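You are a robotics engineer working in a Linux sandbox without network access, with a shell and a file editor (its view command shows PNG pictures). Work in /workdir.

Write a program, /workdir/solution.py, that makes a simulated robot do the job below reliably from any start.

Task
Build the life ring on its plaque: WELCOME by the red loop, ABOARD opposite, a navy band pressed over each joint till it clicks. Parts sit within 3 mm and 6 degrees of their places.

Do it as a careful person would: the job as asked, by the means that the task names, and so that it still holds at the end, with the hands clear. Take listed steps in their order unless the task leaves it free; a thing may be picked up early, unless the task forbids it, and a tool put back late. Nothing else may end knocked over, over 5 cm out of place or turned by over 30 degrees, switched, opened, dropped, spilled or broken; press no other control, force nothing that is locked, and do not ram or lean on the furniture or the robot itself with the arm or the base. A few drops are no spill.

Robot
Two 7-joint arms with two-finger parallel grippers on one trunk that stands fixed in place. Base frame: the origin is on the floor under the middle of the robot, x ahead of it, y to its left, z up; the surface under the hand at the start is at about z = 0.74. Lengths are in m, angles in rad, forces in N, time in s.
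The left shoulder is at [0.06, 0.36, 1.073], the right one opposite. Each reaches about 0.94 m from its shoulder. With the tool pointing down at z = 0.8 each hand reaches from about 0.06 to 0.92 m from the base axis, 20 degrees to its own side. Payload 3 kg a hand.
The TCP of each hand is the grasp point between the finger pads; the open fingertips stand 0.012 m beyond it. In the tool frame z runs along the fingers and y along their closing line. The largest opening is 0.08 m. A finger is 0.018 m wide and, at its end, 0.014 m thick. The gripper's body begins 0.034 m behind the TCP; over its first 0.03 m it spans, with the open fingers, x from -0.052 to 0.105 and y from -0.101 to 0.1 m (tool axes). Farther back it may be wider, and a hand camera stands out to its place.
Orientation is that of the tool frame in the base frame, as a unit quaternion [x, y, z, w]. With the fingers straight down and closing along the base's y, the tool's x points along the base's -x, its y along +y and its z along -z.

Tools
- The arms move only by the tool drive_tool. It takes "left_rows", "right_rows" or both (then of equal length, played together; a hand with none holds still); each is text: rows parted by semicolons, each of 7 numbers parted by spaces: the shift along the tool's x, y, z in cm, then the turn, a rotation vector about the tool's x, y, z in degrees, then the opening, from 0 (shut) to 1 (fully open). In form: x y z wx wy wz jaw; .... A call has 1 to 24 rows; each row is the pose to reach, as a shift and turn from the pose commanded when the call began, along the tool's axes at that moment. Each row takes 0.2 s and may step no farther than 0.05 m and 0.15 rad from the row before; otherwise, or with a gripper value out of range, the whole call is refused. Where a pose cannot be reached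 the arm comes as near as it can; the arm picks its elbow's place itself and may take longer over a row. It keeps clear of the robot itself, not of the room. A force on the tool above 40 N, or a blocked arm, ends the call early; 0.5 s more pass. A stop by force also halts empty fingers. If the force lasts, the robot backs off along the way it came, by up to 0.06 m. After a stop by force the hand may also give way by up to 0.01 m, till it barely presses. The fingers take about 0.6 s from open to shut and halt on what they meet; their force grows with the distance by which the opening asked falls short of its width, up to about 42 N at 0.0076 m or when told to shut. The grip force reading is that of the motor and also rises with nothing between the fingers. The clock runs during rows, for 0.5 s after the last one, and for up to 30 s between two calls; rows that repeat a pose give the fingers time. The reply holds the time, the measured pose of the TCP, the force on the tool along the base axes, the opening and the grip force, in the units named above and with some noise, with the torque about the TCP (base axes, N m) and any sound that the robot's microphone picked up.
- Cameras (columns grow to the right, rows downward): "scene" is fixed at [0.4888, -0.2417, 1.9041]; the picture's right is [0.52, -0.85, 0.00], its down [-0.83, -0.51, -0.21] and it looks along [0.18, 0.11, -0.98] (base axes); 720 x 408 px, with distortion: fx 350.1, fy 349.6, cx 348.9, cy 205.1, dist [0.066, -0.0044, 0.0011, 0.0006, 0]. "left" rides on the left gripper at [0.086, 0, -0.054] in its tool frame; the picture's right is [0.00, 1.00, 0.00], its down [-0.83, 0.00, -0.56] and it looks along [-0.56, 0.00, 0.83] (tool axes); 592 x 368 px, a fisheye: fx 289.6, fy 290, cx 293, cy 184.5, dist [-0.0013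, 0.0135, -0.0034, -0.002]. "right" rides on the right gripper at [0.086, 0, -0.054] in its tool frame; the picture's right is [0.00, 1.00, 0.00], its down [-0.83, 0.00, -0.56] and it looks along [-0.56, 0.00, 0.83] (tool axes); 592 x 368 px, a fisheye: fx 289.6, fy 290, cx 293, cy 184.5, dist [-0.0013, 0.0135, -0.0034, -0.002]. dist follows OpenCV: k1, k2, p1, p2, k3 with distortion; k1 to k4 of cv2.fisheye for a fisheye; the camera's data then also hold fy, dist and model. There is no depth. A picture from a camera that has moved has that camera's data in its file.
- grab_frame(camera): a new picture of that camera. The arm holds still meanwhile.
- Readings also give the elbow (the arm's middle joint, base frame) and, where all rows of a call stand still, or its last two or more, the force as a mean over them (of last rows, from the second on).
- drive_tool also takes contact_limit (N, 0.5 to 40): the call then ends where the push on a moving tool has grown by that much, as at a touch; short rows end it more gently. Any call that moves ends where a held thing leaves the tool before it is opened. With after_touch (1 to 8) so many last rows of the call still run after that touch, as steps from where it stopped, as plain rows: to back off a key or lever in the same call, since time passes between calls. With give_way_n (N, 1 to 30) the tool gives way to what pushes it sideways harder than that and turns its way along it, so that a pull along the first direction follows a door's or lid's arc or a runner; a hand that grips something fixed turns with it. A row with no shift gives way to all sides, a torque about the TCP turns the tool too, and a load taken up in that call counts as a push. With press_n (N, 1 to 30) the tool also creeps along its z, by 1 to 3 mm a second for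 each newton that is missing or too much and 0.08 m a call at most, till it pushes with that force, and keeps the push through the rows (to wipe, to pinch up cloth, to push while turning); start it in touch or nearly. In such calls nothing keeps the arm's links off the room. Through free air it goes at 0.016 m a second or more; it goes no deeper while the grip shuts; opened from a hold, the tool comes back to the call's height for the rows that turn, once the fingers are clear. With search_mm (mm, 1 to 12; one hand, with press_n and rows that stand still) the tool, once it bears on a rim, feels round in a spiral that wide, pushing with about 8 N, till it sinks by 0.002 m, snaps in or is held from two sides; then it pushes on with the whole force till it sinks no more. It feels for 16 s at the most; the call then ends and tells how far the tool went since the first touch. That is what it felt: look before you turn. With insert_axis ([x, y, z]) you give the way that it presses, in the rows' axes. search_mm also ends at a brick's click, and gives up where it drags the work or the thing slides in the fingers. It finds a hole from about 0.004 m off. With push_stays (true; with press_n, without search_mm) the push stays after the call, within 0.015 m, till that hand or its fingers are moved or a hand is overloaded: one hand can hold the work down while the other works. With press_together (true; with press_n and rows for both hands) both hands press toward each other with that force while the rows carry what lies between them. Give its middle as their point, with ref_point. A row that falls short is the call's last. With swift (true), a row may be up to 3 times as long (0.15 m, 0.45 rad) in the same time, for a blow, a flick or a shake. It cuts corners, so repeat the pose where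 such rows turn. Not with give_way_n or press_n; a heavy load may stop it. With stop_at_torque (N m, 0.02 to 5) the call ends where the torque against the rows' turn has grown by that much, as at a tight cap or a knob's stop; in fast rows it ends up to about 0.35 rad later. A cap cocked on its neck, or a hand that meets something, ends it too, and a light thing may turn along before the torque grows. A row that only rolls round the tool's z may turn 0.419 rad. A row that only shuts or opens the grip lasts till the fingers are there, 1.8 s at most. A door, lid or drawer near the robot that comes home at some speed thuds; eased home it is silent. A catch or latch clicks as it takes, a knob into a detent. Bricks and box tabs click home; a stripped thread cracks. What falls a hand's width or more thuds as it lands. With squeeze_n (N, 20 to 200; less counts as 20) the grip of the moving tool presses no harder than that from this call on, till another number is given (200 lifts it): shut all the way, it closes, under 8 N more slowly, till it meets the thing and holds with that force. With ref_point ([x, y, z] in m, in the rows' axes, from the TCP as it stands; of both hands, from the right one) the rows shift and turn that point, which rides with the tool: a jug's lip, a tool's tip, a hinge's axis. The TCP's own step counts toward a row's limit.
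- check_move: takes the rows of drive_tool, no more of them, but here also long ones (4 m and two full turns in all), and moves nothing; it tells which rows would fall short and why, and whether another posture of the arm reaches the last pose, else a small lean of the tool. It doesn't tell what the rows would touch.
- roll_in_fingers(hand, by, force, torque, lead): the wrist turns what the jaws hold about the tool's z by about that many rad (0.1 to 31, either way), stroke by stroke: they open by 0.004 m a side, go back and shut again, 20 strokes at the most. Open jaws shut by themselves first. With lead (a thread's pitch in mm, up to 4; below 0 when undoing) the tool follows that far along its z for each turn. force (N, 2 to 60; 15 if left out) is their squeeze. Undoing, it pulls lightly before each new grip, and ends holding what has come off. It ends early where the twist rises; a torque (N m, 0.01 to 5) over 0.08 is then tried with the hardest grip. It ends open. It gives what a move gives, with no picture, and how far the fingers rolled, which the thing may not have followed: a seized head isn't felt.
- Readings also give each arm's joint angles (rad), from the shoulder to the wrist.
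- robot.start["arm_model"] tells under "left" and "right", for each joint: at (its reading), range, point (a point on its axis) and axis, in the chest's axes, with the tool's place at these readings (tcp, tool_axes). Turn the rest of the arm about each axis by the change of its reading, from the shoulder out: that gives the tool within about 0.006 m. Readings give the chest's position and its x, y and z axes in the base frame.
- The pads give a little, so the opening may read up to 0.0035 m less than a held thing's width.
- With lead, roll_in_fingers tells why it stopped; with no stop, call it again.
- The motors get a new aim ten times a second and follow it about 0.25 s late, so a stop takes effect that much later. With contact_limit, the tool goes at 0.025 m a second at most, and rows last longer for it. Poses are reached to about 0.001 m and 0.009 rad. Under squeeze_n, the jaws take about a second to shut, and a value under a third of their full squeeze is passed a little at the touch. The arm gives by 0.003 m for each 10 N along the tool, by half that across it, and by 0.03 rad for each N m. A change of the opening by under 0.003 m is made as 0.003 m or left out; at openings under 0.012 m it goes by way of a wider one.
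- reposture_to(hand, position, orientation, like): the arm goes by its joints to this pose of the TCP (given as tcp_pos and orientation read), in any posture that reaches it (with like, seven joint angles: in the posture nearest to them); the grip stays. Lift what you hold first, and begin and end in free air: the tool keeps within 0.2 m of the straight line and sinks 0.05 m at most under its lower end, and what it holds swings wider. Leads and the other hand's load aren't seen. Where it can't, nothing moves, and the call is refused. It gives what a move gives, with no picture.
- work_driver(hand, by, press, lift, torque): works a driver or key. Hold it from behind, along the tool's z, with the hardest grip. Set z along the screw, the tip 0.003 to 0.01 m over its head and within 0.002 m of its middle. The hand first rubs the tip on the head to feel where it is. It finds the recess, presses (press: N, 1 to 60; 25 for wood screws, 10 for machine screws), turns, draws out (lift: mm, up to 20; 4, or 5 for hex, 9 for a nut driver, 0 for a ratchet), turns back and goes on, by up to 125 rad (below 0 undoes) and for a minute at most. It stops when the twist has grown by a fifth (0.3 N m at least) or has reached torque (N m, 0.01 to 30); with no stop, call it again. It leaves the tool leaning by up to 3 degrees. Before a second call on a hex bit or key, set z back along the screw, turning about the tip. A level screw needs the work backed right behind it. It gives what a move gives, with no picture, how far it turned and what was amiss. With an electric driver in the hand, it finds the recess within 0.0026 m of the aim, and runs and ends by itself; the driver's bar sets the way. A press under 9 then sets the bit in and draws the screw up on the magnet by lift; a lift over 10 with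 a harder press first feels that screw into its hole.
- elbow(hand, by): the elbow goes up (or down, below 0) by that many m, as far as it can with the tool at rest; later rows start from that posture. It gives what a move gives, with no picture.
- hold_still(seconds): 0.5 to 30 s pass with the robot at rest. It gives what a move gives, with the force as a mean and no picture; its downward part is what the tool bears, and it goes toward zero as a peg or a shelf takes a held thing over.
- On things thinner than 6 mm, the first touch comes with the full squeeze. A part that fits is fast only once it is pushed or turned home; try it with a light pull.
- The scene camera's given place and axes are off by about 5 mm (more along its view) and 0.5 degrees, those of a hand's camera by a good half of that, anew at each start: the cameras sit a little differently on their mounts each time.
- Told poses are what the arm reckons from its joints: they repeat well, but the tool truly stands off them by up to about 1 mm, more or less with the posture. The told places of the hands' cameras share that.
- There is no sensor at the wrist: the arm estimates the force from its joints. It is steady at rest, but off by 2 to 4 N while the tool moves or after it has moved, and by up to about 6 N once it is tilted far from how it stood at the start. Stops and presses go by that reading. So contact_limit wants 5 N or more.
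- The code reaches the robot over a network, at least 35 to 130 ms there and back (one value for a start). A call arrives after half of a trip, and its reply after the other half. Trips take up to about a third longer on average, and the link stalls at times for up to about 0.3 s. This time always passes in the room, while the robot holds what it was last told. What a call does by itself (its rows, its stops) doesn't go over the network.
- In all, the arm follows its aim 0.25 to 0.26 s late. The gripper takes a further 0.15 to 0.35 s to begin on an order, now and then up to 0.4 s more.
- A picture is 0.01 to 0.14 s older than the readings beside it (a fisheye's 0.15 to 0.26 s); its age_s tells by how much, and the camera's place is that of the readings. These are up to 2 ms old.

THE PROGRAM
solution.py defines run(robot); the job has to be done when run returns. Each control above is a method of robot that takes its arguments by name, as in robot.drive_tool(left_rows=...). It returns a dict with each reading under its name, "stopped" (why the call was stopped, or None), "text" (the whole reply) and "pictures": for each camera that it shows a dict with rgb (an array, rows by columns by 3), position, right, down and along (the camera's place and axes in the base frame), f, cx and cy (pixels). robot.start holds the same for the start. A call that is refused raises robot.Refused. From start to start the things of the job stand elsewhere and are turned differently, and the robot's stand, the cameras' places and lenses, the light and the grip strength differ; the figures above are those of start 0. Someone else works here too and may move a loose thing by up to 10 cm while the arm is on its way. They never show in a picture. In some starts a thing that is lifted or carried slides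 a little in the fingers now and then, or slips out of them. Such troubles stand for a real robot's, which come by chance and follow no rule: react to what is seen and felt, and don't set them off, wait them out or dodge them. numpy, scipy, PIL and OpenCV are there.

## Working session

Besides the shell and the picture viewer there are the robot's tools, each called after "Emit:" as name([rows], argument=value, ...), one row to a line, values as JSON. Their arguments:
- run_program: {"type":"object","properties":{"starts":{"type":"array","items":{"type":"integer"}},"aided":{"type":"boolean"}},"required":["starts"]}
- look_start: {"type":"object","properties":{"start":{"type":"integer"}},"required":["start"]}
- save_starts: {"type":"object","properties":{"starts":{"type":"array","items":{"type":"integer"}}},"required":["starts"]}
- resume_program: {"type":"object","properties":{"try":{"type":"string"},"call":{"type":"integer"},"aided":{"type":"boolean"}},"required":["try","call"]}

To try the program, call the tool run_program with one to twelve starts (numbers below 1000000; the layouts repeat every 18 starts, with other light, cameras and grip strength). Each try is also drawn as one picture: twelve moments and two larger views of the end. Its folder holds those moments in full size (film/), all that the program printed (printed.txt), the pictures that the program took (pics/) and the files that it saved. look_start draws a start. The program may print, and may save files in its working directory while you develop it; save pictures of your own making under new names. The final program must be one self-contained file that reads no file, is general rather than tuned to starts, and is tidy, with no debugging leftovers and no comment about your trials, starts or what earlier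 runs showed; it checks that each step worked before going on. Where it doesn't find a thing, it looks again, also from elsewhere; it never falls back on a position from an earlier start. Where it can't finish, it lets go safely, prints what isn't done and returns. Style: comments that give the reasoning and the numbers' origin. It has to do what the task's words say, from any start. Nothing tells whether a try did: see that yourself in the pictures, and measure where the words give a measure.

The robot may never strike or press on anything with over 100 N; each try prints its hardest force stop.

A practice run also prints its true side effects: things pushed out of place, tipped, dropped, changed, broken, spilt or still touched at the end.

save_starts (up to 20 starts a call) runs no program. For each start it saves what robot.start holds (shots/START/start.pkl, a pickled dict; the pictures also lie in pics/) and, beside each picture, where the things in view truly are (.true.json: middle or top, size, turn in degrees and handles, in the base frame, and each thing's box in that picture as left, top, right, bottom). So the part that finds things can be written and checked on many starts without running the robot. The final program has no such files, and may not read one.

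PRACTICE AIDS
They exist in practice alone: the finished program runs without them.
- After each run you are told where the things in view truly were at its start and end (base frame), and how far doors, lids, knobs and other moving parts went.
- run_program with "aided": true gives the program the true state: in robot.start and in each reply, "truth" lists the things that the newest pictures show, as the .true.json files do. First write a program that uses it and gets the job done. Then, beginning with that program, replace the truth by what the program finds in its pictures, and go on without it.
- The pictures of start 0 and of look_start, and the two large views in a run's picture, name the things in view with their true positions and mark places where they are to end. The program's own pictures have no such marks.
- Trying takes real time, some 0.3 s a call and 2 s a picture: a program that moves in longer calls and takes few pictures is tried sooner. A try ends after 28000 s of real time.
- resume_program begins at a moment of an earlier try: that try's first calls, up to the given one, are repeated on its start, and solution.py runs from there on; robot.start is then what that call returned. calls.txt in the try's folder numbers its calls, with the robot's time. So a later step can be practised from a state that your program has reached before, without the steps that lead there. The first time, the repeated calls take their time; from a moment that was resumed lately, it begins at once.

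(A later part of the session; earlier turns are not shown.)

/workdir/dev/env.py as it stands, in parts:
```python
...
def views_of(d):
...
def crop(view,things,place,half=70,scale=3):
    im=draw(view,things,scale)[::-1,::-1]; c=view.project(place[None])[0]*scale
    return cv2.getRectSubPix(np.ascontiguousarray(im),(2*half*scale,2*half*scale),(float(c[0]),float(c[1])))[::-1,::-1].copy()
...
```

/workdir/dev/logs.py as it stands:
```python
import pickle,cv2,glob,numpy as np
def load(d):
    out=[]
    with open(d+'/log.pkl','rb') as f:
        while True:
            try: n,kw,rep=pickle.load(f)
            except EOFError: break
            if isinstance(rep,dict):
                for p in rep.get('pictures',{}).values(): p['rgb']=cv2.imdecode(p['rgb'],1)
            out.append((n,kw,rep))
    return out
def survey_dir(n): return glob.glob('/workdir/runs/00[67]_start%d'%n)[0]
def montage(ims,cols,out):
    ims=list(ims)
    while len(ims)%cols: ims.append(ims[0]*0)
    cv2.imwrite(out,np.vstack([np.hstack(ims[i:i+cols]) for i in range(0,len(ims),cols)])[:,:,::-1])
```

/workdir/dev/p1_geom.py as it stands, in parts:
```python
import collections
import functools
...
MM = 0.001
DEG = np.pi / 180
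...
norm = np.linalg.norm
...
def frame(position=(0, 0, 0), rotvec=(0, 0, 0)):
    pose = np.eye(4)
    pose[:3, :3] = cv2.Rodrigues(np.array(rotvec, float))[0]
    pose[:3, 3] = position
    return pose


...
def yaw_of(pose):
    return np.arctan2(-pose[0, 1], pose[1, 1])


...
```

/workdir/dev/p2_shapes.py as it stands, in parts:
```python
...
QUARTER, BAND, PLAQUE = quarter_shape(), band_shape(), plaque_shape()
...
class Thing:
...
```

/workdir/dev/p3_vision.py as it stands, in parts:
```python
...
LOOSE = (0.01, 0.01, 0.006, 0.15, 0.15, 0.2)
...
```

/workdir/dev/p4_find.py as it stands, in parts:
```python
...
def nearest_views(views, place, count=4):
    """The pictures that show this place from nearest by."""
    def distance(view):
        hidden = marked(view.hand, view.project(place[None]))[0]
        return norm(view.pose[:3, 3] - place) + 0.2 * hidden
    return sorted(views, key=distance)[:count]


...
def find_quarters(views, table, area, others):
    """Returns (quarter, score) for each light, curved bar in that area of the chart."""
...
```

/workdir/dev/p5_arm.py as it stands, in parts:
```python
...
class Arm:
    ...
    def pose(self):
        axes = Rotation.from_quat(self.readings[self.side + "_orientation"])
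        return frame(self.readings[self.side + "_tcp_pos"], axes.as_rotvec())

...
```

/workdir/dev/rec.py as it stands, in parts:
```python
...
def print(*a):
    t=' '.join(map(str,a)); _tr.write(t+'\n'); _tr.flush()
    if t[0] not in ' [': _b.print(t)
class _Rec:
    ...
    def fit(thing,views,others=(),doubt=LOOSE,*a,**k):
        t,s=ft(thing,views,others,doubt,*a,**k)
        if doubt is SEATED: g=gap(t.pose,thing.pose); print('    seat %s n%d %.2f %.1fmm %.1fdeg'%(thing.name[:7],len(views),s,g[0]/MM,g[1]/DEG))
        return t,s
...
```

```bash
cd /workdir && sed -i 's/^import collections$/import collections\nimport contextlib/' dev/p1_geom.py && cat dev/env.py dev/ed.py && cat runs/009_start1/trace.txt | cut -c1-330 | head -70
```

```text
# offline harness: exec modules, build views from logs
import sys,json,time,glob; sys.path.insert(0,'/workdir/dev')
from logs import *
for _f in sorted(glob.glob('/workdir/dev/p[1-9]_*.py')): exec(compile(open(_f).read(),_f,'exec'))
class NoRobot:
    class Refused(Exception): pass
def views_of(d):
    L=load(d); rd=dict(L[0][2]); arms={s:Arm(NoRobot,s,rd) for s in ('left','right')}; V=[]
    for i,(n,k,r) in enumerate(L):
        if not isinstance(r,dict): continue
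        if n=='grab_frame':
            if k['camera'] in arms:
                v=View(arms[k['camera']],r['pictures'][k['camera']]); v.truth=r.get('truth'); v.rgb=r['pictures'][k['camera']]['rgb']; v.n=i; V.append(v)
        else: rd.update(r)
    return arms,V
def truth_things(V):
    out={}
    for v in V:
        for t in v.truth or []: out[(t['name'],round(t['centre'][0],2),round(t['centre'][1],2))]=t
    return list(out.values())
def draw(view,things,scale=2,col=(0,255,0)):
    im=cv2.resize(view.rgb,None,fx=scale,fy=scale,interpolation=cv2.INTER_CUBIC)
    for t in things:
        m,pl,w,f=match_outline(view,t,view.hidden([o for o in things if o is not t and t.shape is PLAQUE]),2)
        if len(m):
            for p,ff in zip(view.project(apply(t.pose,m)),f): cv2.circle(im,tuple(int(x) for x in np.round((p+.5)*scale-.5)),1,col if ff else (255,0,255),-1)
    return im[::-1,::-1].copy()
def true_pose(t):
    c=np.array(t['centre'])
    if 'quarter' in t['name']: return frame((c[0],c[1],t['foot_top_z'][0]),(0,0,(t['yaw']+90)*DEG))@shift(0.0094)
    if 'band' in t['name']: return frame((c[0],c[1],t['foot_top_z'][0]),(0,0,(t['yaw']+45)*DEG))
    if 'plaque' in t['name']: return frame((c[0],c[1],0.754),(0,0,(t['yaw']+90)*DEG))@shift(-0.0185)
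def crop(view,things,place,half=70,scale=3):
    im=draw(view,things,scale)[::-1,::-1]; c=view.project(place[None])[0]*scale
    return cv2.getRectSubPix(np.ascontiguousarray(im),(2*half*scale,2*half*scale),(float(c[0]),float(c[1])))[::-1,::-1].copy()
def calibrated_views(s):
    arms,V=views_of(survey_dir(s)); p,sc=find_plaque(V,0.74)
    for a in arms.values():
        fit(p.at(frame((*p.place[:2],0.754),(0,0,yaw_of(p.pose)))),[v for v in V if v.arm is a],(),FLAT,calibrate=True); a.calibrated=True
    return arms,V,p
def sub(f,a,b):
    s=open(f).read(); assert a in s,(f,a); open(f,'w').write(s.replace(a,b))
def gdesc(g):
    T=g.pose; return 'c%.1f'%g.cost
import glob
def sub(f,a,b):
    f=glob.glob('/workdir/dev/'+f+'*.py')[0]; s=open(f).read(); assert s.count(a)==1,(f,s.count(a),a); open(f,'w').write(s.replace(a,b))
def between(f,a,b,new):
    f=glob.glob('/workdir/dev/'+f+'*.py')[0]; s=open(f).read(); i=s.index(a); j=s.index(b,i) if b else len(s); open(f,'w').write(s[:i]+new+s[j:])
[39 52s] calibrate -> left n4 mount [0.5, 1.8, -0.2, 7.7, -3.7, 0.1] plaque [764.7, -27.7, 755.3] [-0.0, 0.0, -3.5]
[52 73s] calibrate -> right n4 mount [-0.5, 0.9, 0.3, -6.7, 2.1, 0.1] plaque [765.2, -27.3, 754.1] [0.1, 0.1, -3.5]
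[52 73s] survey -> pl[890.8, -508.2, 750.3] [0.5, -0.4, -38.3]; pl[733.5, -459.5, 749.3] [0.2, -0.5, 6.0]; WE[843.2, 364.7, 749.5] [8.4, 3.5, 166.9]; AB[680.4, 453.6, 749.8] [0.6, -0.1, 61.9]; ba[664.0, 165.1, 750.1] [0.2, 0.7, 153.7]; ba[708.7, -250.4, 748.9] [-0.4, -0.6, 124.8]; ba[828.6, 160.6, 745.0] [10.2, 0.7, 57.6]; ba[79
[52 73s] slide_plaque [-0.16  0.  ]
[52 73s] take_hold right plaque cost 0.0 [[ 1.    0.    0.   -0.16]
 [ 0.    1.    0.    0.  ]
 [ 0.    0.    1.    0.  ]
 [ 0.    0.    0.    1.  ]]
    refit plaque 0.97 d=[-0.1, -0.2, -0.3, -0.0, 0.0, -0.1] 
    refit plaque 0.98 d=[0.1, -0.1, 0.4, -0.0, -0.0, 0.1] 
    refit plaque 0.94 d=[1.6, 1.7, -0.5, -0.0, 0.0, 0.6] 
[64 98s] take_hold left WELCOME quarter cost 2.0
    refit WELCOME 1.00 d=[0.1, -0.5, 0.8, -0.3, -0.5, 0.0] [843.4, 365.2, 750.2] [8.9, 3.3, 166.9]
    refit WELCOME 0.98 d=[-0.1, -0.4, 0.3, 0.2, -0.3, -0.1] [843.6, 365.6, 750.5] [9.2, 3.5, 166.9]
  [74 116s drive_tool] stopped in row 5 (left hand): the held thing left the tool 
Looking again: the WELCOME quarter has left the fingers.
[101 148s] survey -> pl[733.0, -459.5, 749.3] [0.5, -0.1, 6.2]; pl[890.7, -508.3, 749.7] [0.7, -0.3, -38.0]; AB[680.5, 453.6, 749.7] [0.6, -0.2, 61.8]; WE[844.9, 363.6, 748.7] [7.5, 3.1, 169.1]; ba[664.7, 165.7, 748.9] [0.4, 0.1, 153.5]; ba[708.4, -250.6, 748.2] [-0.9, -0.5, 124.4]; ba[798.7, -218.6, 752.8] [-0.1, 89.6, 28.7]; b
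[101 148s] take_hold left WELCOME quarter cost 2.0
    refit WELCOME 0.27 d=[6.3, 22.0, 41.2, -8.2, -19.2, -4.6] [840.3, 344.4, 791.6] [26.8, -3.3, 162.4]
Looking again: the WELCOME quarter is not where it was seen.
[130 193s] survey -> pl[733.7, -459.4, 748.7] [0.3, -0.1, 6.1]; pl[891.7, -508.7, 749.2] [0.6, -0.1, -38.1]; AB[680.6, 454.2, 748.9] [1.0, -0.1, 62.0]; ba[709.1, -250.3, 748.6] [-0.7, -1.0, 124.8]; ba[664.4, 165.4, 749.0] [0.4, 0.0, 152.4]; ba[799.3, -218.5, 752.9] [-1.0, 88.9, 79.4]; ba[829.2, 159.5, 744.7] [8.9, -1.4, 56.0]
Looking again: no loose WELCOME quarter was found.
[154 232s] survey -> pl[733.2, -459.3, 749.3] [0.3, -0.2, 6.1]; pl[891.0, -508.5, 749.7] [0.4, -0.3, -38.1]; AB[680.6, 453.9, 749.2] [1.3, -0.2, 61.9]; WE[900.2, 328.6, 746.7] [22.0, 1.0, 176.1]; ba[664.1, 164.9, 749.6] [0.6, 1.0, 152.5]; ba[798.9, -218.6, 753.3] [-0.5, 89.5, 69.8]; ba[708.4, -250.2, 749.0] [1.3, -0.5, 124.6]; b
Looking again: the WELCOME quarter lies where no hand can take it.
[178 276s] survey -> pl[732.8, -458.7, 750.2] [0.6, 0.1, 6.3]; pl[889.6, -507.2, 750.8] [0.2, -0.3, -38.1]; AB[680.1, 453.6, 749.8] [0.4, 0.0, 61.9]; WE[899.9, 328.3, 746.8] [21.0, 0.6, 176.4]; ba[664.4, 165.2, 749.1] [0.2, 0.7, 153.0]; ba[707.8, -250.3, 749.6] [0.7, -0.8, 124.5]; ba[798.1, -218.7, 753.8] [-0.5, 89.3, 68.5]; ba[
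[178 276s] take_hold left WELCOME quarter cost 12.1
    refit WELCOME 0.99 d=[-2.3, 1.1, -4.9, -1.0, 19.3, 1.9] [900.2, 327.2, 741.4] [1.7, -0.8, 178.0]
Looking again: the WELCOME quarter lies where no hand can take it.
[208 338s] survey -> pl[732.9, -459.3, 749.7] [0.5, -0.1, 6.1]; AB[680.6, 454.0, 749.1] [0.8, -0.2, 61.8]; pl[890.4, -508.1, 750.5] [0.2, -0.1, -38.0]; ba[664.7, 165.4, 749.0] [0.2, 0.6, 153.0]; ba[708.5, -250.5, 748.8] [-0.4, -0.5, 124.8]; ba[799.1, -218.6, 752.8] [-0.6, 89.3, 80.1]; ba[829.2, 159.4, 744.7] [6.6, -0.8, 54.1]
Looking again: no loose WELCOME quarter was found.
[232 378s] survey -> pl[733.5, -459.4, 748.9] [0.6, 0.0, 6.2]; pl[891.3, -508.1, 749.4] [0.4, -0.1, -37.9]; AB[680.1, 453.5, 749.7] [0.4, -0.2, 62.1]; WE[900.5, 327.6, 740.7] [-0.6, 0.4, 177.9]; ba[708.4, -250.5, 748.9] [-0.8, -0.7, 124.3]; ba[664.3, 165.0, 749.4] [-0.0, 0.6, 153.2]; ba[798.5, -218.5, 753.5] [-0.3, 89.2, 35.0]; 
[232 378s] take_hold left WELCOME quarter cost 9.9
    refit WELCOME 1.00 d=[0.0, 0.6, 0.7, -0.5, -1.0, 0.0] [900.4, 327.1, 741.4] [0.4, -0.1, 177.9]
    refit WELCOME 1.00 d=[-0.2, 0.1, 0.4, -0.0, -0.0, -0.1] [900.6, 327.0, 741.7] [0.4, -0.1, 177.8]
    refit WELCOME 0.93 d=[1.7, 5.0, -0.3, 8.4, -8.4, 4.9] [889.3, 330.1, 799.2] [8.9, 7.9, -176.6]
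[241 412s] set_down left 
  [243 418s drive_tool] stopped in row 5 (left hand): TOUCH 
[245 422s] take_hold left WELCOME quarter cost 0.0
    refit WELCOME 1.00 d=[2.0, 0.4, 1.4, 0.0, -0.2, -0.8] [498.0, 329.6, 741.5] [0.2, 0.0, 179.2]
    refit WELCOME 0.98 d=[0.1, -0.1, -0.2, 0.0, 0.4, 0.1] [497.9, 329.6, 741.3] [-0.2, 0.1, 179.3]
    refit WELCOME(held) 0.98 d=[0.9, 0.8, -0.0, 0.2, -0.0, 0.9] 
[255 436s] fit_part left WELCOME quarter  0
    refit WELCOME(held) 1.00 d=[0.0, -0.0, -0.0, -0.1, -0.0, 0.0] 
    refit plaque 0.96 d=[-1.3, -0.4, 1.3, 0.0, -0.0, -0.0] 
    refit WELCOME(held) 1.00 d=[-0.0, 0.0, -0.0, 0.2, -0.0, -0.0] 
    refit plaque 0.95 d=[0.5, -0.3, 0.3, -0.0, 0.0, -0.0] 
    refit plaque 0.97 d=[-0.2, 0.2, -0.1, -0.0, -0.0, -0.0] 
    seat WELCOME n1 1.00 0.6mm 0.2deg
[268 454s] take_hold left ABOARD quarter cost 1.8
    refit ABOARD  1.00 d=[0.8, -0.6, 1.0, 0.7, 0.3, -0.2] [681.0, 453.9, 750.7] [0.1, 0.6, 61.9]
    refit ABOARD  0.99 d=[-0.1, -0.4, 0.0, -0.2, 0.1, -0.0] [681.3, 453.6, 750.8] [0.0, 0.4, 61.8]
    refit ABOARD (held) 0.95 d=[0.5, 0.0, -0.0, -0.2, 0.0, 0.4] 
[278 467s] fit_part left ABOARD quarter  180
    refit ABOARD (held) 0.98 d=[0.2, -1.9, -1.4, -2.3, 0.0, -1.2] 
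    refit plaque 0.98 d=[0.6, 1.3, -0.5, 0.0, -0.0, 0.3] 
    refit ABOARD (held) 0.98 d=[0.0, -0.1, 0.0, -0.0, 0.0, -0.1] 
    refit plaque 0.95 d=[-0.2, -0.1, 0.6, -0.0, 0.0, -0.1] 
    refit plaque 0.97 d=[-0.0, 0.0, -0.4, 0.0, 0.0, 0.0] 
    seat ABOARD  n1 1.00 0.4mm 0.4deg
[291 485s] take_hold right plain quarter cost 0.0
    refit plain q 1.00 d=[-0.5, 0.3, -0.0, -0.2, 0.6, -0.0] [732.9, -459.1, 748.9] [-0.0, -0.1, 6.2]
    refit plain q 0.99 d=[0.3, 0.0, 0.0, -0.1, 0.3, -0.1] [733.3, -459.1, 748.9] [-0.4, -0.2, 6.1]
    refit plain q(held) 1.00 d=[0.8, 0.0, -0.2, -0.1, 0.0, 0.1] 
[302 502s] fit_part right plain quarter  270
    refit plain q(held) 0.98 d=[-0.1, 0.1, 0.2, 0.1, -0.0, -0.1] 
    refit plaque 0.98 d=[0.5, -0.9, -0.7, -0.0, -0.0, -0.1] 
    refit plain q(held) 1.00 d=[0.0, 0.0, -0.0, 0.0, -0.0, 0.0] 
    refit plaque 0.97 d=[0.0, 0.1, 0.3, -0.0, -0.1, -0.0] 
  [310 515s drive_tool] stopped in row 1 (right hand): TOUCH 
    refit plain q(held) 1.00 d=[0.0, -0.0, -0.1, 0.1, -0.0, 0.0] 
```

View /workdir/runs/009_start1/film.png

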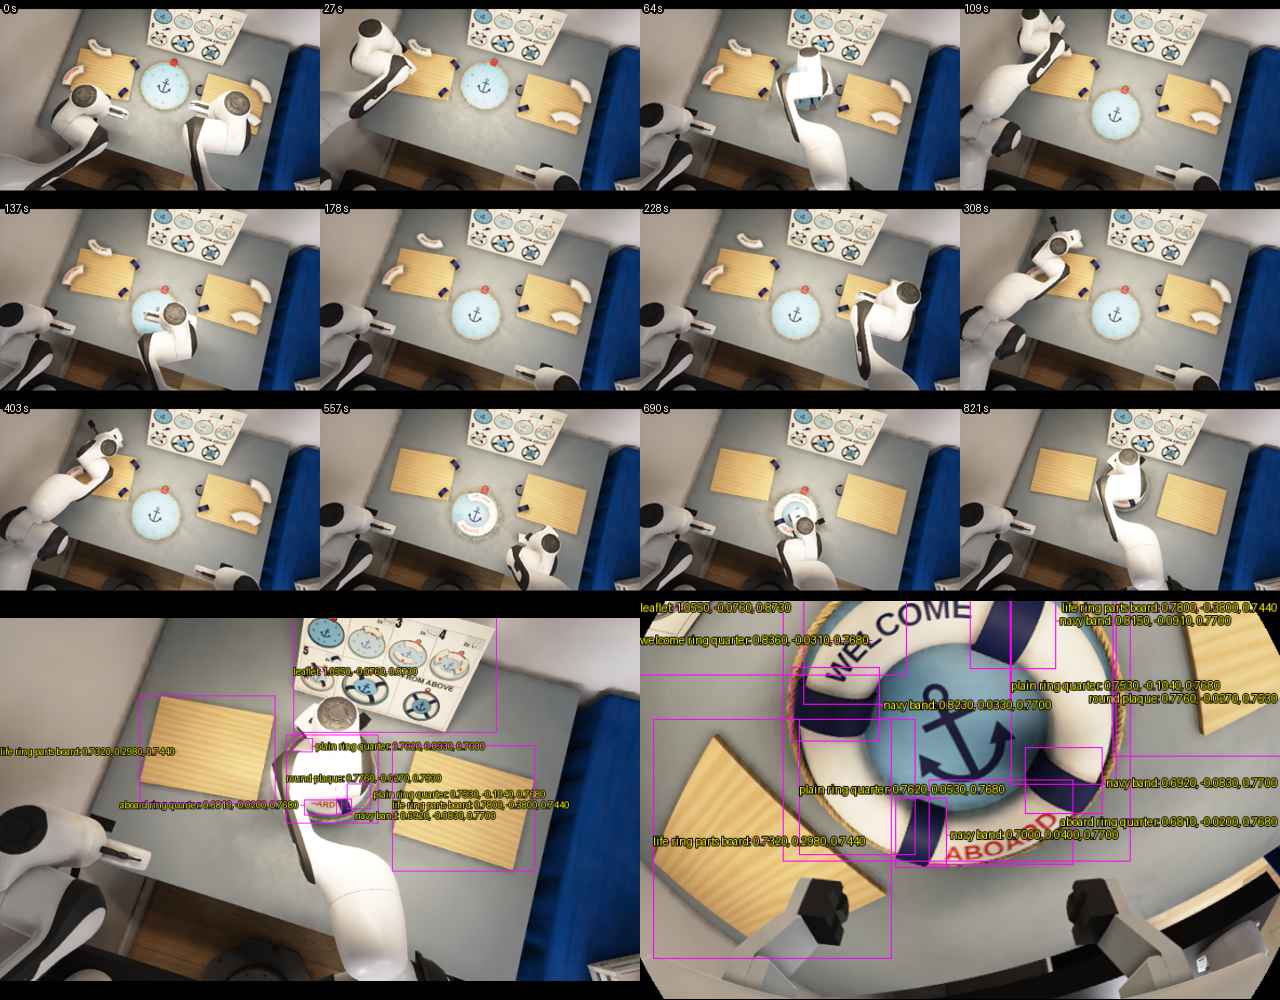

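```bash
cd /workdir && cat dev/logs.py; cat tmp/par.sh; cat tmp/dry.py; cat tmp/t7b.py
```

```text
import pickle,cv2,glob,numpy as np
def load(d):
    out=[]
    with open(d+'/log.pkl','rb') as f:
        while True:
            try: n,kw,rep=pickle.load(f)
            except EOFError: break
            if isinstance(rep,dict):
                for p in rep.get('pictures',{}).values(): p['rgb']=cv2.imdecode(p['rgb'],1)
            out.append((n,kw,rep))
    return out
def survey_dir(n): return glob.glob('/workdir/runs/00[67]_start%d'%n)[0]
def montage(ims,cols,out):
    ims=list(ims)
    while len(ims)%cols: ims.append(ims[0]*0)
    cv2.imwrite(out,np.vstack([np.hstack(ims[i:i+cols]) for i in range(0,len(ims),cols)])[:,:,::-1])
export OMP_NUM_THREADS=1 OPENBLAS_NUM_THREADS=1; python3 $1 0 1 2 3 4 5 6 7 8 > /workdir/tmp/o1 2>&1 & python3 $1 9 10 11 12 13 14 15 16 17 >/workdir/tmp/o2 2>&1; wait; cat /workdir/tmp/o1 /workdir/tmp/o2
# dry run of planner on surveyed layouts
exec(open('/workdir/dev/env.py').read())
cv2.setNumThreads(1)
def put(arm,T,q):
    rd=arm.readings; rd[arm.side+'_tcp_pos']=T[:3,3]; rd[arm.side+'_orientation']=Rotation.from_matrix(T[:3,:3]).as_quat(); rd[arm.side+'_joint angles']=q
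    o=[a for a in job.arms if a is not arm][0]
    P=lambda a:np.r_[a.model.bodies(a.joints)[1][0],a.pose[None,:3,3]]
    job.mind=min(job.mind,cKDTree(P(o)).query(P(arm))[0].min())
    return True
def slide(arm,T,**k):
    q,ok=arm.model.solve([T],arm.joints[2])
    if not ok[0]: out.append('!reach')
    return put(arm,T,q[0])
def set_jaw(arm,o): arm.jaw=o; arm.readings[arm.side+'_width']=o or 0.048
def swing_to(arm,T,q): job.n+=1; return put(arm,T,q)
Arm.swing_to=swing_to; Arm.slide=slide; Arm.set_jaw=set_jaw; Arm.wait=Arm.look=lambda *a:None
Job.sight=Job.sight_load=Job.press=Job.check_seat=lambda *a:True
_th=Job.take_hold
def th(self,arm,t,g):
    out.append('%s:%s(%.1f)'%(arm.side[0],t.name[:2] if t.name!='plaque' else 'PLQ%s'%np.round(self.drawn*100),g.cost)); return _th(self,arm,t,g)
Job.take_hold=th
_sv=Job.survey
def sv(self):
    _sv(self); T=truth_things(V)
    for t in self.room.loose:
        u=min([u for u in T if ('band' in u['name'])==(t.shape is BAND) and 'board' not in u['name'].split()],key=lambda u:norm(u['centre']-t.place))
        if u['tilt']==0: t.pose=true_pose(u)
        else: c=t.cloud; t.pose=shift(*(np.array(u['centre'])-(c.min(0)+c.max(0))/2)*(t.shape is BAND,t.shape is BAND,0))@shift(z=0.74-c[:,2].min())@t.pose
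Job.survey=sv
def slide(arm,T,**k):
    q,ok=arm.model.solve([T],arm.joints[2])
    if not ok[0]: out.append('!reach%s'%np.round(q[0],2))
    elif abs(q[0]-arm.joints).max()>1: out.append('!jump')
    return put(arm,T,q[0])
Arm.slide=slide
def _push(arm,*a,**k): arm.clicked=True
Arm.push=_push; Job.check_seats=lambda *a:None
_rq=read_quarter
def read_quarter(t,v): return t.name if v[0] is None else _rq(t,v)
exec(open('/workdir/tmp/dry.py').read())
for s in map(int,sys.argv[1:]):
    arms,V,p=calibrated_views(s); job=Job.__new__(Job); job.arms=list(arms.values()); job.room=Room(job.arms); job.drawn=np.zeros(2); job.overlook=lambda:V; job.n=0; job.mind=9
    out=[]; t0=time.time()
    try: job.build()
    except Setback as e: out.append('SETBACK %s; loose %s'%(e,[t.name[:2] for t in job.room.loose]))
    print(s,np.round(job.room.near_corner,2),' '.join(out),'swings',job.n,'armgap %.2f'%job.mind,'%.0fs'%(time.time()-t0),flush=True)
```

```bash
cd /workdir && for s in 13 17; do echo == $s; grep -v 'refit' runs/009_start$s/trace.txt | grep -v '^ \[ ' | cut -c1-200; done; grep -h seat runs/009_start*/trace.txt | awk '{print $0}' | sort -k1,1 | awk '{printf "%s | ", $0}' | sed 's/    seat //g'
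```

```text
== 13
[39 54s] calibrate -> left n4 mount [-1.1, 3.4, 2.5, 0.5, -4.0, -1.6] plaque [725.4, 57.6, 755.0] [0.0, -0.0, -4.9]
[52 76s] calibrate -> right n4 mount [0.0, 3.3, -0.8, -2.4, -5.6, 2.8] plaque [724.7, 57.1, 754.2] [-0.0, -0.0, -4.9]
[52 76s] survey -> pl[676.1, -433.0, 748.3] [0.1, 1.0, 161.8]; pl[888.6, -353.9, 748.5] [0.9, 0.2, -33.5]; WE[890.9, 553.7, 748.9] [1.6, 0.3, 22.5]; AB[721.6, 484.9, 749.3] [1.5, 0.4, 58.5]; ba[804.4,
[52 76s] slide_plaque [-0.12 -0.04]
[52 76s] take_hold left plaque cost 0.0 [[ 1.    0.    0.   -0.12]
Looking again: the WELCOME quarter lies where no hand can take it.
[90 150s] survey -> pl[675.3, -432.3, 749.4] [0.4, 0.8, 161.6]; AB[721.4, 484.4, 749.8] [1.2, 0.2, 58.4]; WE[891.2, 553.0, 749.4] [2.2, -0.4, 22.0]; pl[888.0, -353.5, 748.8] [0.5, 0.4, -33.2]; ba[819.
[90 150s] take_hold left WELCOME quarter cost 9.9
[99 180s] set_down left 
[104 190s] take_hold left WELCOME quarter cost 0.0
[114 204s] fit_part left WELCOME quarter  0
    seat WELCOME n1 1.00 0.6mm 0.3deg
[127 221s] take_hold left ABOARD quarter cost 0.8
[137 235s] fit_part left ABOARD quarter  180
    seat ABOARD  n1 1.00 0.2mm 0.4deg
[150 254s] take_hold right plain quarter cost 0.0
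[161 272s] fit_part right plain quarter  270
    seat plain q n1 1.00 0.6mm 0.5deg
[174 290s] take_hold right plain quarter cost 1.6
[184 309s] set_down right 
[188 319s] take_hold right plain quarter cost 0.0
[198 334s] fit_part right plain quarter  90
    seat plain q n1 1.00 0.3mm 0.4deg
    seat WELCOME n3 0.99 0.9mm 0.3deg
    seat ABOARD  n3 1.00 0.4mm 0.2deg
    seat plain q n3 1.00 0.7mm 0.8deg
    seat plain q n3 1.00 0.7mm 0.5deg
[221 370s] take_hold left band cost 0.0
[232 388s] fit_part left band  135
  [241 402s drive_tool]  {'heard': 'snap'}
    seat band n1 0.79 0.6mm 0.8deg
[245 407s] take_hold right band cost 0.0
[256 426s] fit_part right band  225
  [265 441s drive_tool]  {'heard': 'snap'}
    seat band n1 0.71 1.2mm 0.9deg
[269 446s] take_hold right band cost 0.0
[279 462s] fit_part right band  315
  [288 476s drive_tool]  {'heard': 'snap'}
    seat band n1 0.86 1.6mm 0.9deg
[292 481s] take_hold left band cost 0.0
[303 499s] fit_part left band  45
  [311 508s drive_tool] stopped in row 3 (left hand): TOUCH 
  [312 511s drive_tool]  {'heard': 'snap'}
    seat band n1 0.84 1.4mm 0.8deg
[316 516s] slide_plaque [0.118 0.041]
[316 516s] take_hold left plaque cost 0.0 [[1.    0.    0.    0.118]
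 [0.    1.    0.    0.041]
 [0.    0.    1.    0.   ]
 [0.    0.    0.    1.   ]]
    seat WELCOME n3 1.00 0.3mm 0.1deg
    seat ABOARD  n3 1.00 1.1mm 0.5deg
    seat plain q n3 1.00 0.7mm 0.4deg
    seat plain q n3 1.00 0.8mm 0.3deg
    seat band n3 0.92 0.7mm 0.5deg
    seat band n3 0.95 2.0mm 1.3deg
    seat band n3 0.94 0.8mm 1.1deg
    seat band n3 0.95 1.0mm 0.7deg
== 17
[37 49s] calibrate -> left n4 mount [1.1, -3.5, 1.8, -4.5, 2.6, -1.2] plaque [727.5, -60.8, 754.8] [-0.0, -0.0, 1.7]
[50 70s] calibrate -> right n4 mount [0.5, -0.3, -1.7, -5.2, -0.1, -4.4] plaque [727.3, -61.0, 754.1] [0.0, 0.0, 2.0]
[50 70s] survey -> WE[869.4, 417.0, 747.4] [-3.8, -6.0, -45.6]; pl[868.4, -501.5, 749.7] [1.0, 0.0, -65.3]; AB[674.6, 397.8, 749.1] [0.0, 0.1, 146.1]; pl[695.5, -504.4, 749.5] [0.8, -0.2, -6.2]; ba[89
[50 70s] slide_plaque [-0.1   0.06]
[50 70s] take_hold right plaque cost 0.0 [[ 1.    0.    0.   -0.1 ]
  [59 90s drive_tool] stopped in row 14 (right hand): the held thing left the tool 
Looking again: the plaque did not come all the way.
[87 126s] survey -> AB[674.8, 397.9, 748.5] [-0.0, -0.2, 146.0]; WE[870.0, 417.0, 747.1] [-2.9, -6.1, -45.6]; pl[695.2, -503.9, 749.8] [0.7, -0.3, -6.4]; pl[868.4, -501.2, 749.6] [1.0, 0.1, -65.2]; ba
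[87 126s] slide_plaque [-0.04  0.  ]
[87 126s] take_hold left plaque cost 0.0 [[ 1.    0.    0.   -0.04]
[99 155s] take_hold left WELCOME quarter cost 1.6
[109 168s] fit_part left WELCOME quarter  0
Looking again: the plaque is not where it was seen.
[113 174s] set_down left
[142 211s] survey -> AB[674.7, 397.7, 748.8] [0.2, -0.0, 146.0]; pl[695.8, -504.6, 748.7] [1.0, -0.5, -6.6]; pl[869.8, -502.0, 748.4] [1.2, 0.3, -65.1]; WE[549.5, 180.0, 741.2] [1.5, -0.5, -30.2]; ba[
[142 211s] take_hold left WELCOME quarter cost 0.0
[152 236s] fit_part left WELCOME quarter  0
  [160 246s drive_tool] stopped in row 3 (left hand): TOUCH 
    seat WELCOME n1 1.00 0.7mm 1.0deg
[165 253s] take_hold left ABOARD quarter cost 0.0
[175 268s] fit_part left ABOARD quarter  180
    seat ABOARD  n1 1.00 0.6mm 1.6deg
[188 285s] take_hold right plain quarter cost 0.0
[199 302s] fit_part right plain quarter  270
    seat plain q n1 1.00 0.4mm 0.7deg
[212 322s] take_hold right plain quarter cost 1.3
[222 337s] fit_part right plain quarter  90
    seat plain q n1 0.99 0.9mm 0.4deg
    seat WELCOME n3 1.00 1.0mm 0.9deg
    seat ABOARD  n3 1.00 0.7mm 0.4deg
    seat plain q n3 0.98 0.9mm 0.4deg
    seat plain q n3 0.98 0.7mm 0.6deg
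[245 371s] take_hold right band cost 1.2
[255 388s] fit_part right band  225
  [263 400s drive_tool] stopped in row 3 (right hand): TOUCH 
  [264 403s drive_tool]  {'heard': 'snap'}
    seat band n1 0.75 1.1mm 1.0deg
[268 408s] take_hold left band cost 6.4
[279 426s] set_down left 
  [281 433s drive_tool] stopped in row 5 (left hand): TOUCH 
[283 437s] take_hold left band cost 0.0
[293 450s] fit_part left band  135
  [301 458s drive_tool] stopped in row 3 (left hand): TOUCH 
  [302 461s drive_tool]  {'heard': 'snap'}
    seat band n1 0.86 0.4mm 1.0deg
[306 466s] take_hold left band cost 3.1
[310 472s] take_hold left band cost 2.4
[314 478s] take_hold left band cost 3.1
[324 492s] set_down left 
  [326 499s drive_tool] stopped in row 5 (left hand): TOUCH 
[328 502s] take_hold left band cost 0.0
[338 516s] fit_part left band  45
  [347 529s drive_tool]  {'heard': 'snap'}
    seat band n1 0.86 0.9mm 0.9deg
[351 534s] take_hold right band cost 3.3
[362 553s] set_down right 
[366 563s] take_hold right band cost 0.0
[376 579s] fit_part right band  315
  [384 590s drive_tool] stopped in row 3 (right hand): TOUCH 
  [385 592s drive_tool]  {'heard': 'snap'}
    seat band n1 0.70 0.4mm 1.3deg
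[389 597s] slide_plaque [ 0.129 -0.055]
[389 597s] take_hold right plaque cost 0.0 [[ 1.     0.     0.     0.129]
    seat WELCOME n3 1.00 0.4mm 0.8deg
    seat ABOARD  n3 0.99 0.7mm 0.3deg
    seat plain q n3 1.00 0.4mm 0.7deg
    seat plain q n3 1.00 0.2mm 0.4deg
    seat band n3 0.92 1.3mm 0.6deg
    seat band n3 0.92 1.4mm 0.7deg
    seat band n3 0.90 0.9mm 1.5deg
    seat band n3 0.89 1.2mm 0.5deg
ABOARD  n1 0.79 1.9mm 0.9deg | ABOARD  n1 1.00 0.2mm 0.4deg | ABOARD  n1 1.00 0.4mm 0.4deg | ABOARD  n1 1.00 0.6mm 1.6deg | ABOARD  n1 1.00 0.9mm 0.7deg | ABOARD  n3 0.99 0.3mm 0.5deg | ABOARD  n3 0.99 0.7mm 0.3deg | ABOARD  n3 0.99 1.1mm 0.2deg | ABOARD  n3 1.00 0.1mm 0.4deg | ABOARD  n3 1.00 0.4mm 0.2deg | ABOARD  n3 1.00 0.4mm 0.3deg | ABOARD  n3 1.00 0.7mm 0.4deg | ABOARD  n3 1.00 0.8mm 0.4deg | ABOARD  n3 1.00 0.9mm 0.7deg | ABOARD  n3 1.00 1.1mm 0.5deg | ABOARD  n3 1.00 1.1mm 0.5deg | WELCOME n1 1.00 0.4mm 1.7deg | WELCOME n1 1.00 0.6mm 0.2deg | WELCOME n1 1.00 0.6mm 0.3deg | WELCOME n1 1.00 0.7mm 1.0deg | WELCOME n1 1.00 0.9mm 0.4deg | WELCOME n3 0.99 0.4mm 1.0deg | WELCOME n3 0.99 0.9mm 0.3deg | WELCOME n3 0.99 0.9mm 1.0deg | WELCOME n3 1.00 0.3mm 0.1deg | WELCOME n3 1.00 0.4mm 0.4deg | WELCOME n3 1.00 0.4mm 0.8deg | WELCOME n3 1.00 0.5mm 0.4deg | WELCOME n3 1.00 0.6mm 0.5deg | WELCOME n3 1.00 0.6mm 0.7deg | WELCOME n3 1.00 0.7mm 0.4deg | WELCOME n3 1.00 1.0mm 0.9deg | band n1 0.70 0.4mm 1.3deg | band n1 0.71 1.2mm 0.9deg | band n1 0.72 0.7mm 0.9deg | band n1 0.75 1.1mm 1.0deg | band n1 0.77 1.1mm 0.9deg | band n1 0.78 0.4mm 0.8deg | band n1 0.79 0.6mm 0.8deg | band n1 0.81 0.8mm 0.8deg | band n1 0.84 1.4mm 0.8deg | band n1 0.84 1.6mm 1.0deg | band n1 0.86 0.4mm 1.0deg | band n1 0.86 0.8mm 0.8deg | band n1 0.86 0.9mm 0.9deg | band n1 0.86 1.2mm 1.0deg | band n1 0.86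 1.3mm 0.9deg | band n1 0.86 1.6mm 0.9deg | band n1 0.86 1.9mm 0.9deg | band n1 0.89 0.9mm 0.8deg | band n1 0.90 1.2mm 0.9deg | band n1 0.91 1.8mm 1.0deg | band n3 0.89 1.2mm 0.5deg | band n3 0.90 0.9mm 1.5deg | band n3 0.90 2.1mm 1.2deg | band n3 0.91 1.1mm 0.5deg | band n3 0.92 0.4mm 1.2deg | band n3 0.92 0.6mm 0.7deg | band n3 0.92 0.7mm 0.5deg | band n3 0.92 1.0mm 2.1deg | band n3 0.92 1.3mm 0.6deg | band n3 0.92 1.4mm 0.7deg | band n3 0.92 1.4mm 1.2deg | band n3 0.92 1.7mm 0.3deg | band n3 0.93 1.2mm 0.2deg | band n3 0.93 1.3mm 0.9deg | band n3 0.94 0.8mm 1.1deg | band n3 0.95 0.6mm 0.2deg | band n3 0.95 1.0mm 0.7deg | band n3 0.95 2.0mm 1.3deg | band n3 0.96 0.7mm 0.9deg | band n3 0.96 1.5mm 1.0deg | plain q n1 0.99 0.9mm 0.4deg | plain q n1 1.00 0.2mm 0.4deg | plain q n1 1.00 0.3mm 0.3deg | plain q n1 1.00 0.3mm 0.4deg | plain q n1 1.00 0.4mm 0.7deg | plain q n1 1.00 0.4mm 1.2deg | plain q n1 1.00 0.6mm 0.2deg | plain q n1 1.00 0.6mm 0.4deg | plain q n1 1.00 0.6mm 0.5deg | plain q n1 1.00 0.6mm 0.5deg | plain q n3 0.98 0.7mm 0.6deg | plain q n3 0.98 0.9mm 0.4deg | plain q n3 0.98 1.5mm 1.0deg | plain q n3 0.99 0.2mm 1.3deg | plain q n3 0.99 0.4mm 0.4deg | plain q n3 0.99 0.5mm 0.8deg | plain q n3 0.99 0.6mm 0.8deg | plain q n3 0.99 0.7mm 0.3deg | plain q n3 1.00 0.1mm 0.2deg | plain q n3 1.00 0.2mm 0.4deg | plain q n3 1.00 0.3mm 0.1deg | plain q n3 1.00 0.4mm 0.2deg | plain q n3 1.00 0.4mm 0.7deg | plain q n3 1.00 0.6mm 0.2deg | plain q n3 1.00 0.6mm 0.4deg | plain q n3 1.00 0.7mm 0.3deg | plain q n3 1.00 0.7mm 0.4deg | plain q n3 1.00 0.7mm 0.5deg | plain q n3 1.00 0.7mm 0.8deg | plain q n3 1.00 0.8mm 0.3deg | plain q n3 1.00 0.9mm 0.1deg | plain q n3 1.00 1.2mm 0.2deg | 
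```

```bash
cd /workdir && cat > tmp/u1.py <<'E'
exec(open('/workdir/dev/env.py').read())
for s,rng in ((17,list(range(53,63))+list(range(90,100))+[110,111,112,113]),(13,list(range(56,64))+list(range(320,330))),(0,range(54,66))):
    L=load('/workdir/runs/009_start%d'%s); print('==',s)
    for i in rng:
        n,k,r=L[i]
        if n=='grab_frame':
            t=[t for t in r['truth'] if 'plaque' in t['name']]; print(i,'pic',t and (t[0]['centre'],t[0]['yaw']))
        else:
            sd='left' if 'left_rows' in k or k.get('hand')=='left' else 'right'
            if n=='drive_tool': print(i,n,sd,r[sd+'_tcp_pos'],r[sd+'_width'],r[sd+'_grasp_force'],r[sd+'_contact_force'],r[sd+'_torque'],(r['stopped'] or '')[:60])
E
python3 tmp/u1.py
```

```text
== 17
54 pic ([0.746, -0.06, 0.753], -88.0)
55 drive_tool right [0.6412, -0.0638, 0.806] 0.0669 0.1 [-0.8, 1.3, -0.7] [-0.22, -0.14, 0.17] 
56 pic ([0.746, -0.06, 0.753], -88.0)
57 drive_tool right [0.6423, -0.0642, 0.7702] 0.0669 0.0 [2.5, 3.1, -1.6] [-0.33, 0.11, 0.21] 
58 drive_tool right [0.6423, -0.0641, 0.7704] 0.0506 29.3 [2.3, 3.8, -2.7] [-0.71, 0.07, 0.04] 
59 drive_tool right [0.5514, -0.0102, 0.7714] 0.0 17.5 [-0.7, 0.2, -1.6] [-0.31, 0.29, -0.04] stopped in row 14 (right hand): the held thing left the tool
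60 drive_tool right [0.5515, -0.0107, 0.7704] 0.0141 0.1 [-0.9, 0.6, -2.3] [-0.29, 0.22, 0.03] 
61 drive_tool right [0.5514, -0.0103, 0.841] 0.0141 0.1 [0.3, -0.3, -1.6] [0.03, 0.01, 0.01] 
62 pic ([0.67, -0.029, 0.753], -108.0)
91 pic ([0.67, -0.029, 0.753], -108.0)
92 drive_tool left [0.5709, 0.0024, 0.8067] 0.0669 0.1 [-0.8, -0.3, -1.0] [0.03, -0.01, -0.04] 
93 pic ([0.67, -0.029, 0.753], -108.0)
94 drive_tool left [0.571, 0.0028, 0.7713] 0.0669 0.1 [-1.4, -0.3, -0.1] [0.01, -0.06, 0.01] 
95 drive_tool left [0.571, 0.0029, 0.7714] 0.0506 28.4 [-1.4, -0.8, -0.1] [0.36, -0.17, 0.13] 
96 drive_tool left [0.5325, 0.0036, 0.7715] 0.0502 28.7 [1.6, -0.3, 1.0] [-0.13, -0.03, 0.02] 
97 drive_tool left [0.5304, 0.0032, 0.7715] 0.0643 0.2 [-1.4, 0.0, 0.9] [0.1, -0.05, 0.1] 
98 drive_tool left [0.5303, 0.003, 0.8408] 0.0643 0.1 [-0.8, 0.5, -0.7] [-0.01, -0.05, 0.03] 
99 pic ([0.633, -0.025, 0.753], -106.0)
112 pic ([0.551, -0.02, 0.753], -107.0)
113 drive_tool left [0.6977, -0.048, 0.8255] 0.0445 29.2 [-1.1, -0.8, -0.8] [0.08, -0.04, 0.03] 
== 13
57 pic ([0.743, 0.056, 0.753], -95.0)
58 drive_tool left [0.6397, 0.0648, 0.8065] 0.067 0.2 [-0.6, -1.4, 1.7] [0.31, -0.01, -0.06] 
59 pic ([0.743, 0.056, 0.753], -95.0)
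60 drive_tool left [0.6404, 0.0646, 0.7716] 0.067 0.0 [0.9, -0.9, -0.2] [0.11, 0.07, -0.04] 
61 drive_tool left [0.6404, 0.0647, 0.7717] 0.0503 32.9 [1.0, -1.5, -0.1] [0.55, 0.03, 0.09] 
62 drive_tool left [0.5222, 0.024, 0.7717] 0.05 31.7 [5.4, 0.3, -0.2] [0.48, 0.27, -0.02] 
63 drive_tool left [0.521, 0.024, 0.7711] 0.0639 0.0 [2.4, -0.9, 0.0] [0.2, 0.22, -0.15] 
320 pic ([0.628, 0.029, 0.753], -87.0)
321 drive_tool left [0.5221, 0.0236, 0.8113] 0.0598 0.0 [-0.7, 0.7, 1.4] [-0.07, -0.17, 0.11] 
322 pic ([0.628, 0.029, 0.753], -87.0)
323 drive_tool left [0.5232, 0.0235, 0.7758] 0.0598 0.1 [0.8, -0.7, 1.9] [0.03, -0.21, -0.18] 
324 drive_tool left [0.5232, 0.0235, 0.7758] 0.0428 33.0 [0.8, -0.8, 1.9] [0.03, -0.16, -0.18] 
325 drive_tool left [0.6387, 0.0629, 0.776] 0.0428 33.1 [-6.2, -1.3, -0.4] [-0.03, -0.03, 0.01] 
326 drive_tool left [0.6386, 0.0629, 0.7759] 0.0568 0.0 [-0.5, -0.3, -0.4] [-0.01, -0.1, 0.16] 
327 drive_tool left [0.6414, 0.0643, 0.847] 0.0568 0.0 [-0.6, -2.3, -1.1] [0.17, -0.21, -0.11] 
328 pic ([0.743, 0.065, 0.753], -89.0)
329 drive_tool left [0.6413, 0.0642, 0.8469] 0.0799 0.0 [-0.6, -2.3, -1.1] [0.17, -0.2, -0.11] 
== 0
54 drive_tool right [0.7294, -0.1151, 0.8067] 0.08 0.0 [0.2, 2.2, 1.2] [-0.42, 0.06, 0.24] 
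55 pic ([0.711, -0.033, 0.753], 90.0)
56 drive_tool right [0.7289, -0.1159, 0.7714] 0.08 0.1 [0.3, 0.8, 0.9] [-0.28, -0.14, 0.16] 
57 drive_tool right [0.7291, -0.1159, 0.7715] 0.0709 41.9 [0.1, 0.7, 1.6] [-0.23, -0.13, 0.16] 
58 drive_tool right [0.6101, -0.0969, 0.7719] 0.0699 39.2 [4.3, -1.9, -0.5] [0.07, -0.15, -0.27] 
59 drive_tool right [0.6084, -0.0959, 0.7715] 0.08 0.0 [1.5, -0.6, -0.3] [-0.01, 0.02, 0.07] 
60 drive_tool right [0.6092, -0.0957, 0.8411] 0.08 0.1 [0.7, 1.3, -0.4] [-0.22, 0.0, 0.0] 
61 pic ([0.604, -0.015, 0.753], 81.0)
63 drive_tool left [0.4201, 0.3303, 1.0299] 0.0601 0.0 [0.4, -0.6, 2.2] [0.22, -0.07, -0.09] 
```

```bash
cd /workdir && cat >> dev/env.py <<'E'
import re
def run_views(d):
    d=glob.glob('/workdir/runs/'+d)[0]; arms,V=views_of(d)
    for l in open(d+'/trace.txt'):
        m=re.search(r'calibrate -> (\w+) n\d mount (\[.*?\])',l)
        if m: o=np.array(eval(m[2]))*MM; arms[m[1]].mount=frame(o[:3],o[3:]); arms[m[1]].calibrated=True
    return arms,V
PP=lambda T:'%s %s'%(np.round(T[:3,3]*1000,1).tolist(),np.round(np.r_[np.arcsin(T[2,:2]),yaw_of(T)]/DEG,1).tolist())
E
cat > tmp/u2.py <<'E'
exec(open('/workdir/dev/env.py').read())
arms,V=run_views('009_start1')
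q=Thing('q',QUARTER,frame((0.9005,0.327,0.7405),(0,0,177.9*DEG)))
ims=[]
for lo,hi in ((107,130),(130,154),(154,178),(184,208)):
    W=[v for v in V if lo<v.n<=hi]; near=nearest_views(W,q.place)
    print([(v.n,round(norm(v.pose[:3,3]-q.place),2)) for v in near])
    t,s=fit(q,near,(),LOOSE,(4,3,2)); print('  from truth',PP(t.pose),round(s,2))
    for t,s in find_quarters(W,0.74,1,[]):
        if norm(t.place-q.place)<0.08: print('  found',PP(t.pose),round(s,2))
    ims+=[crop(v,[q],q.place,half=75,scale=2) for v in near]
montage(ims,4,'tmp/a.png')
E
python3 tmp/u2.py
```

```text
[(115, np.float64(0.47)), (112, np.float64(0.49)), (109, np.float64(0.58)), (118, np.float64(0.66))]
  from truth [901.4, 328.1, 739.5] [-1.0, 0.4, 177.7] 0.87
  found [902.7, 328.0, 744.4] [20.7, 0.1, 175.7] 0.66
  found [926.1, 391.0, 739.2] [28.3, 10.1, 139.5] 0.49
[(136, np.float64(0.42)), (139, np.float64(0.42)), (133, np.float64(0.55)), (145, np.float64(0.64))]
  from truth [901.6, 327.4, 740.6] [2.5, 0.9, 177.4] 0.87
  found [900.2, 328.5, 746.7] [22.0, 1.0, 176.1] 0.61
[(175, np.float64(0.45)), (172, np.float64(0.46)), (169, np.float64(0.56)), (178, np.float64(0.66))]
  from truth [900.7, 327.6, 740.6] [-0.8, 0.4, 177.8] 0.89
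  found [899.9, 328.3, 746.8] [20.9, 0.6, 176.3] 0.62
[(190, np.float64(0.48)), (193, np.float64(0.48)), (196, np.float64(0.66)), (199, np.float64(0.71))]
  from truth [902.1, 327.6, 739.6] [-0.2, 0.6, 177.7] 0.85
  found [899.2, 328.5, 746.8] [22.4, 1.8, 175.1] 0.62
  found [926.7, 389.7, 739.9] [26.9, 11.1, 136.2] 0.52
```

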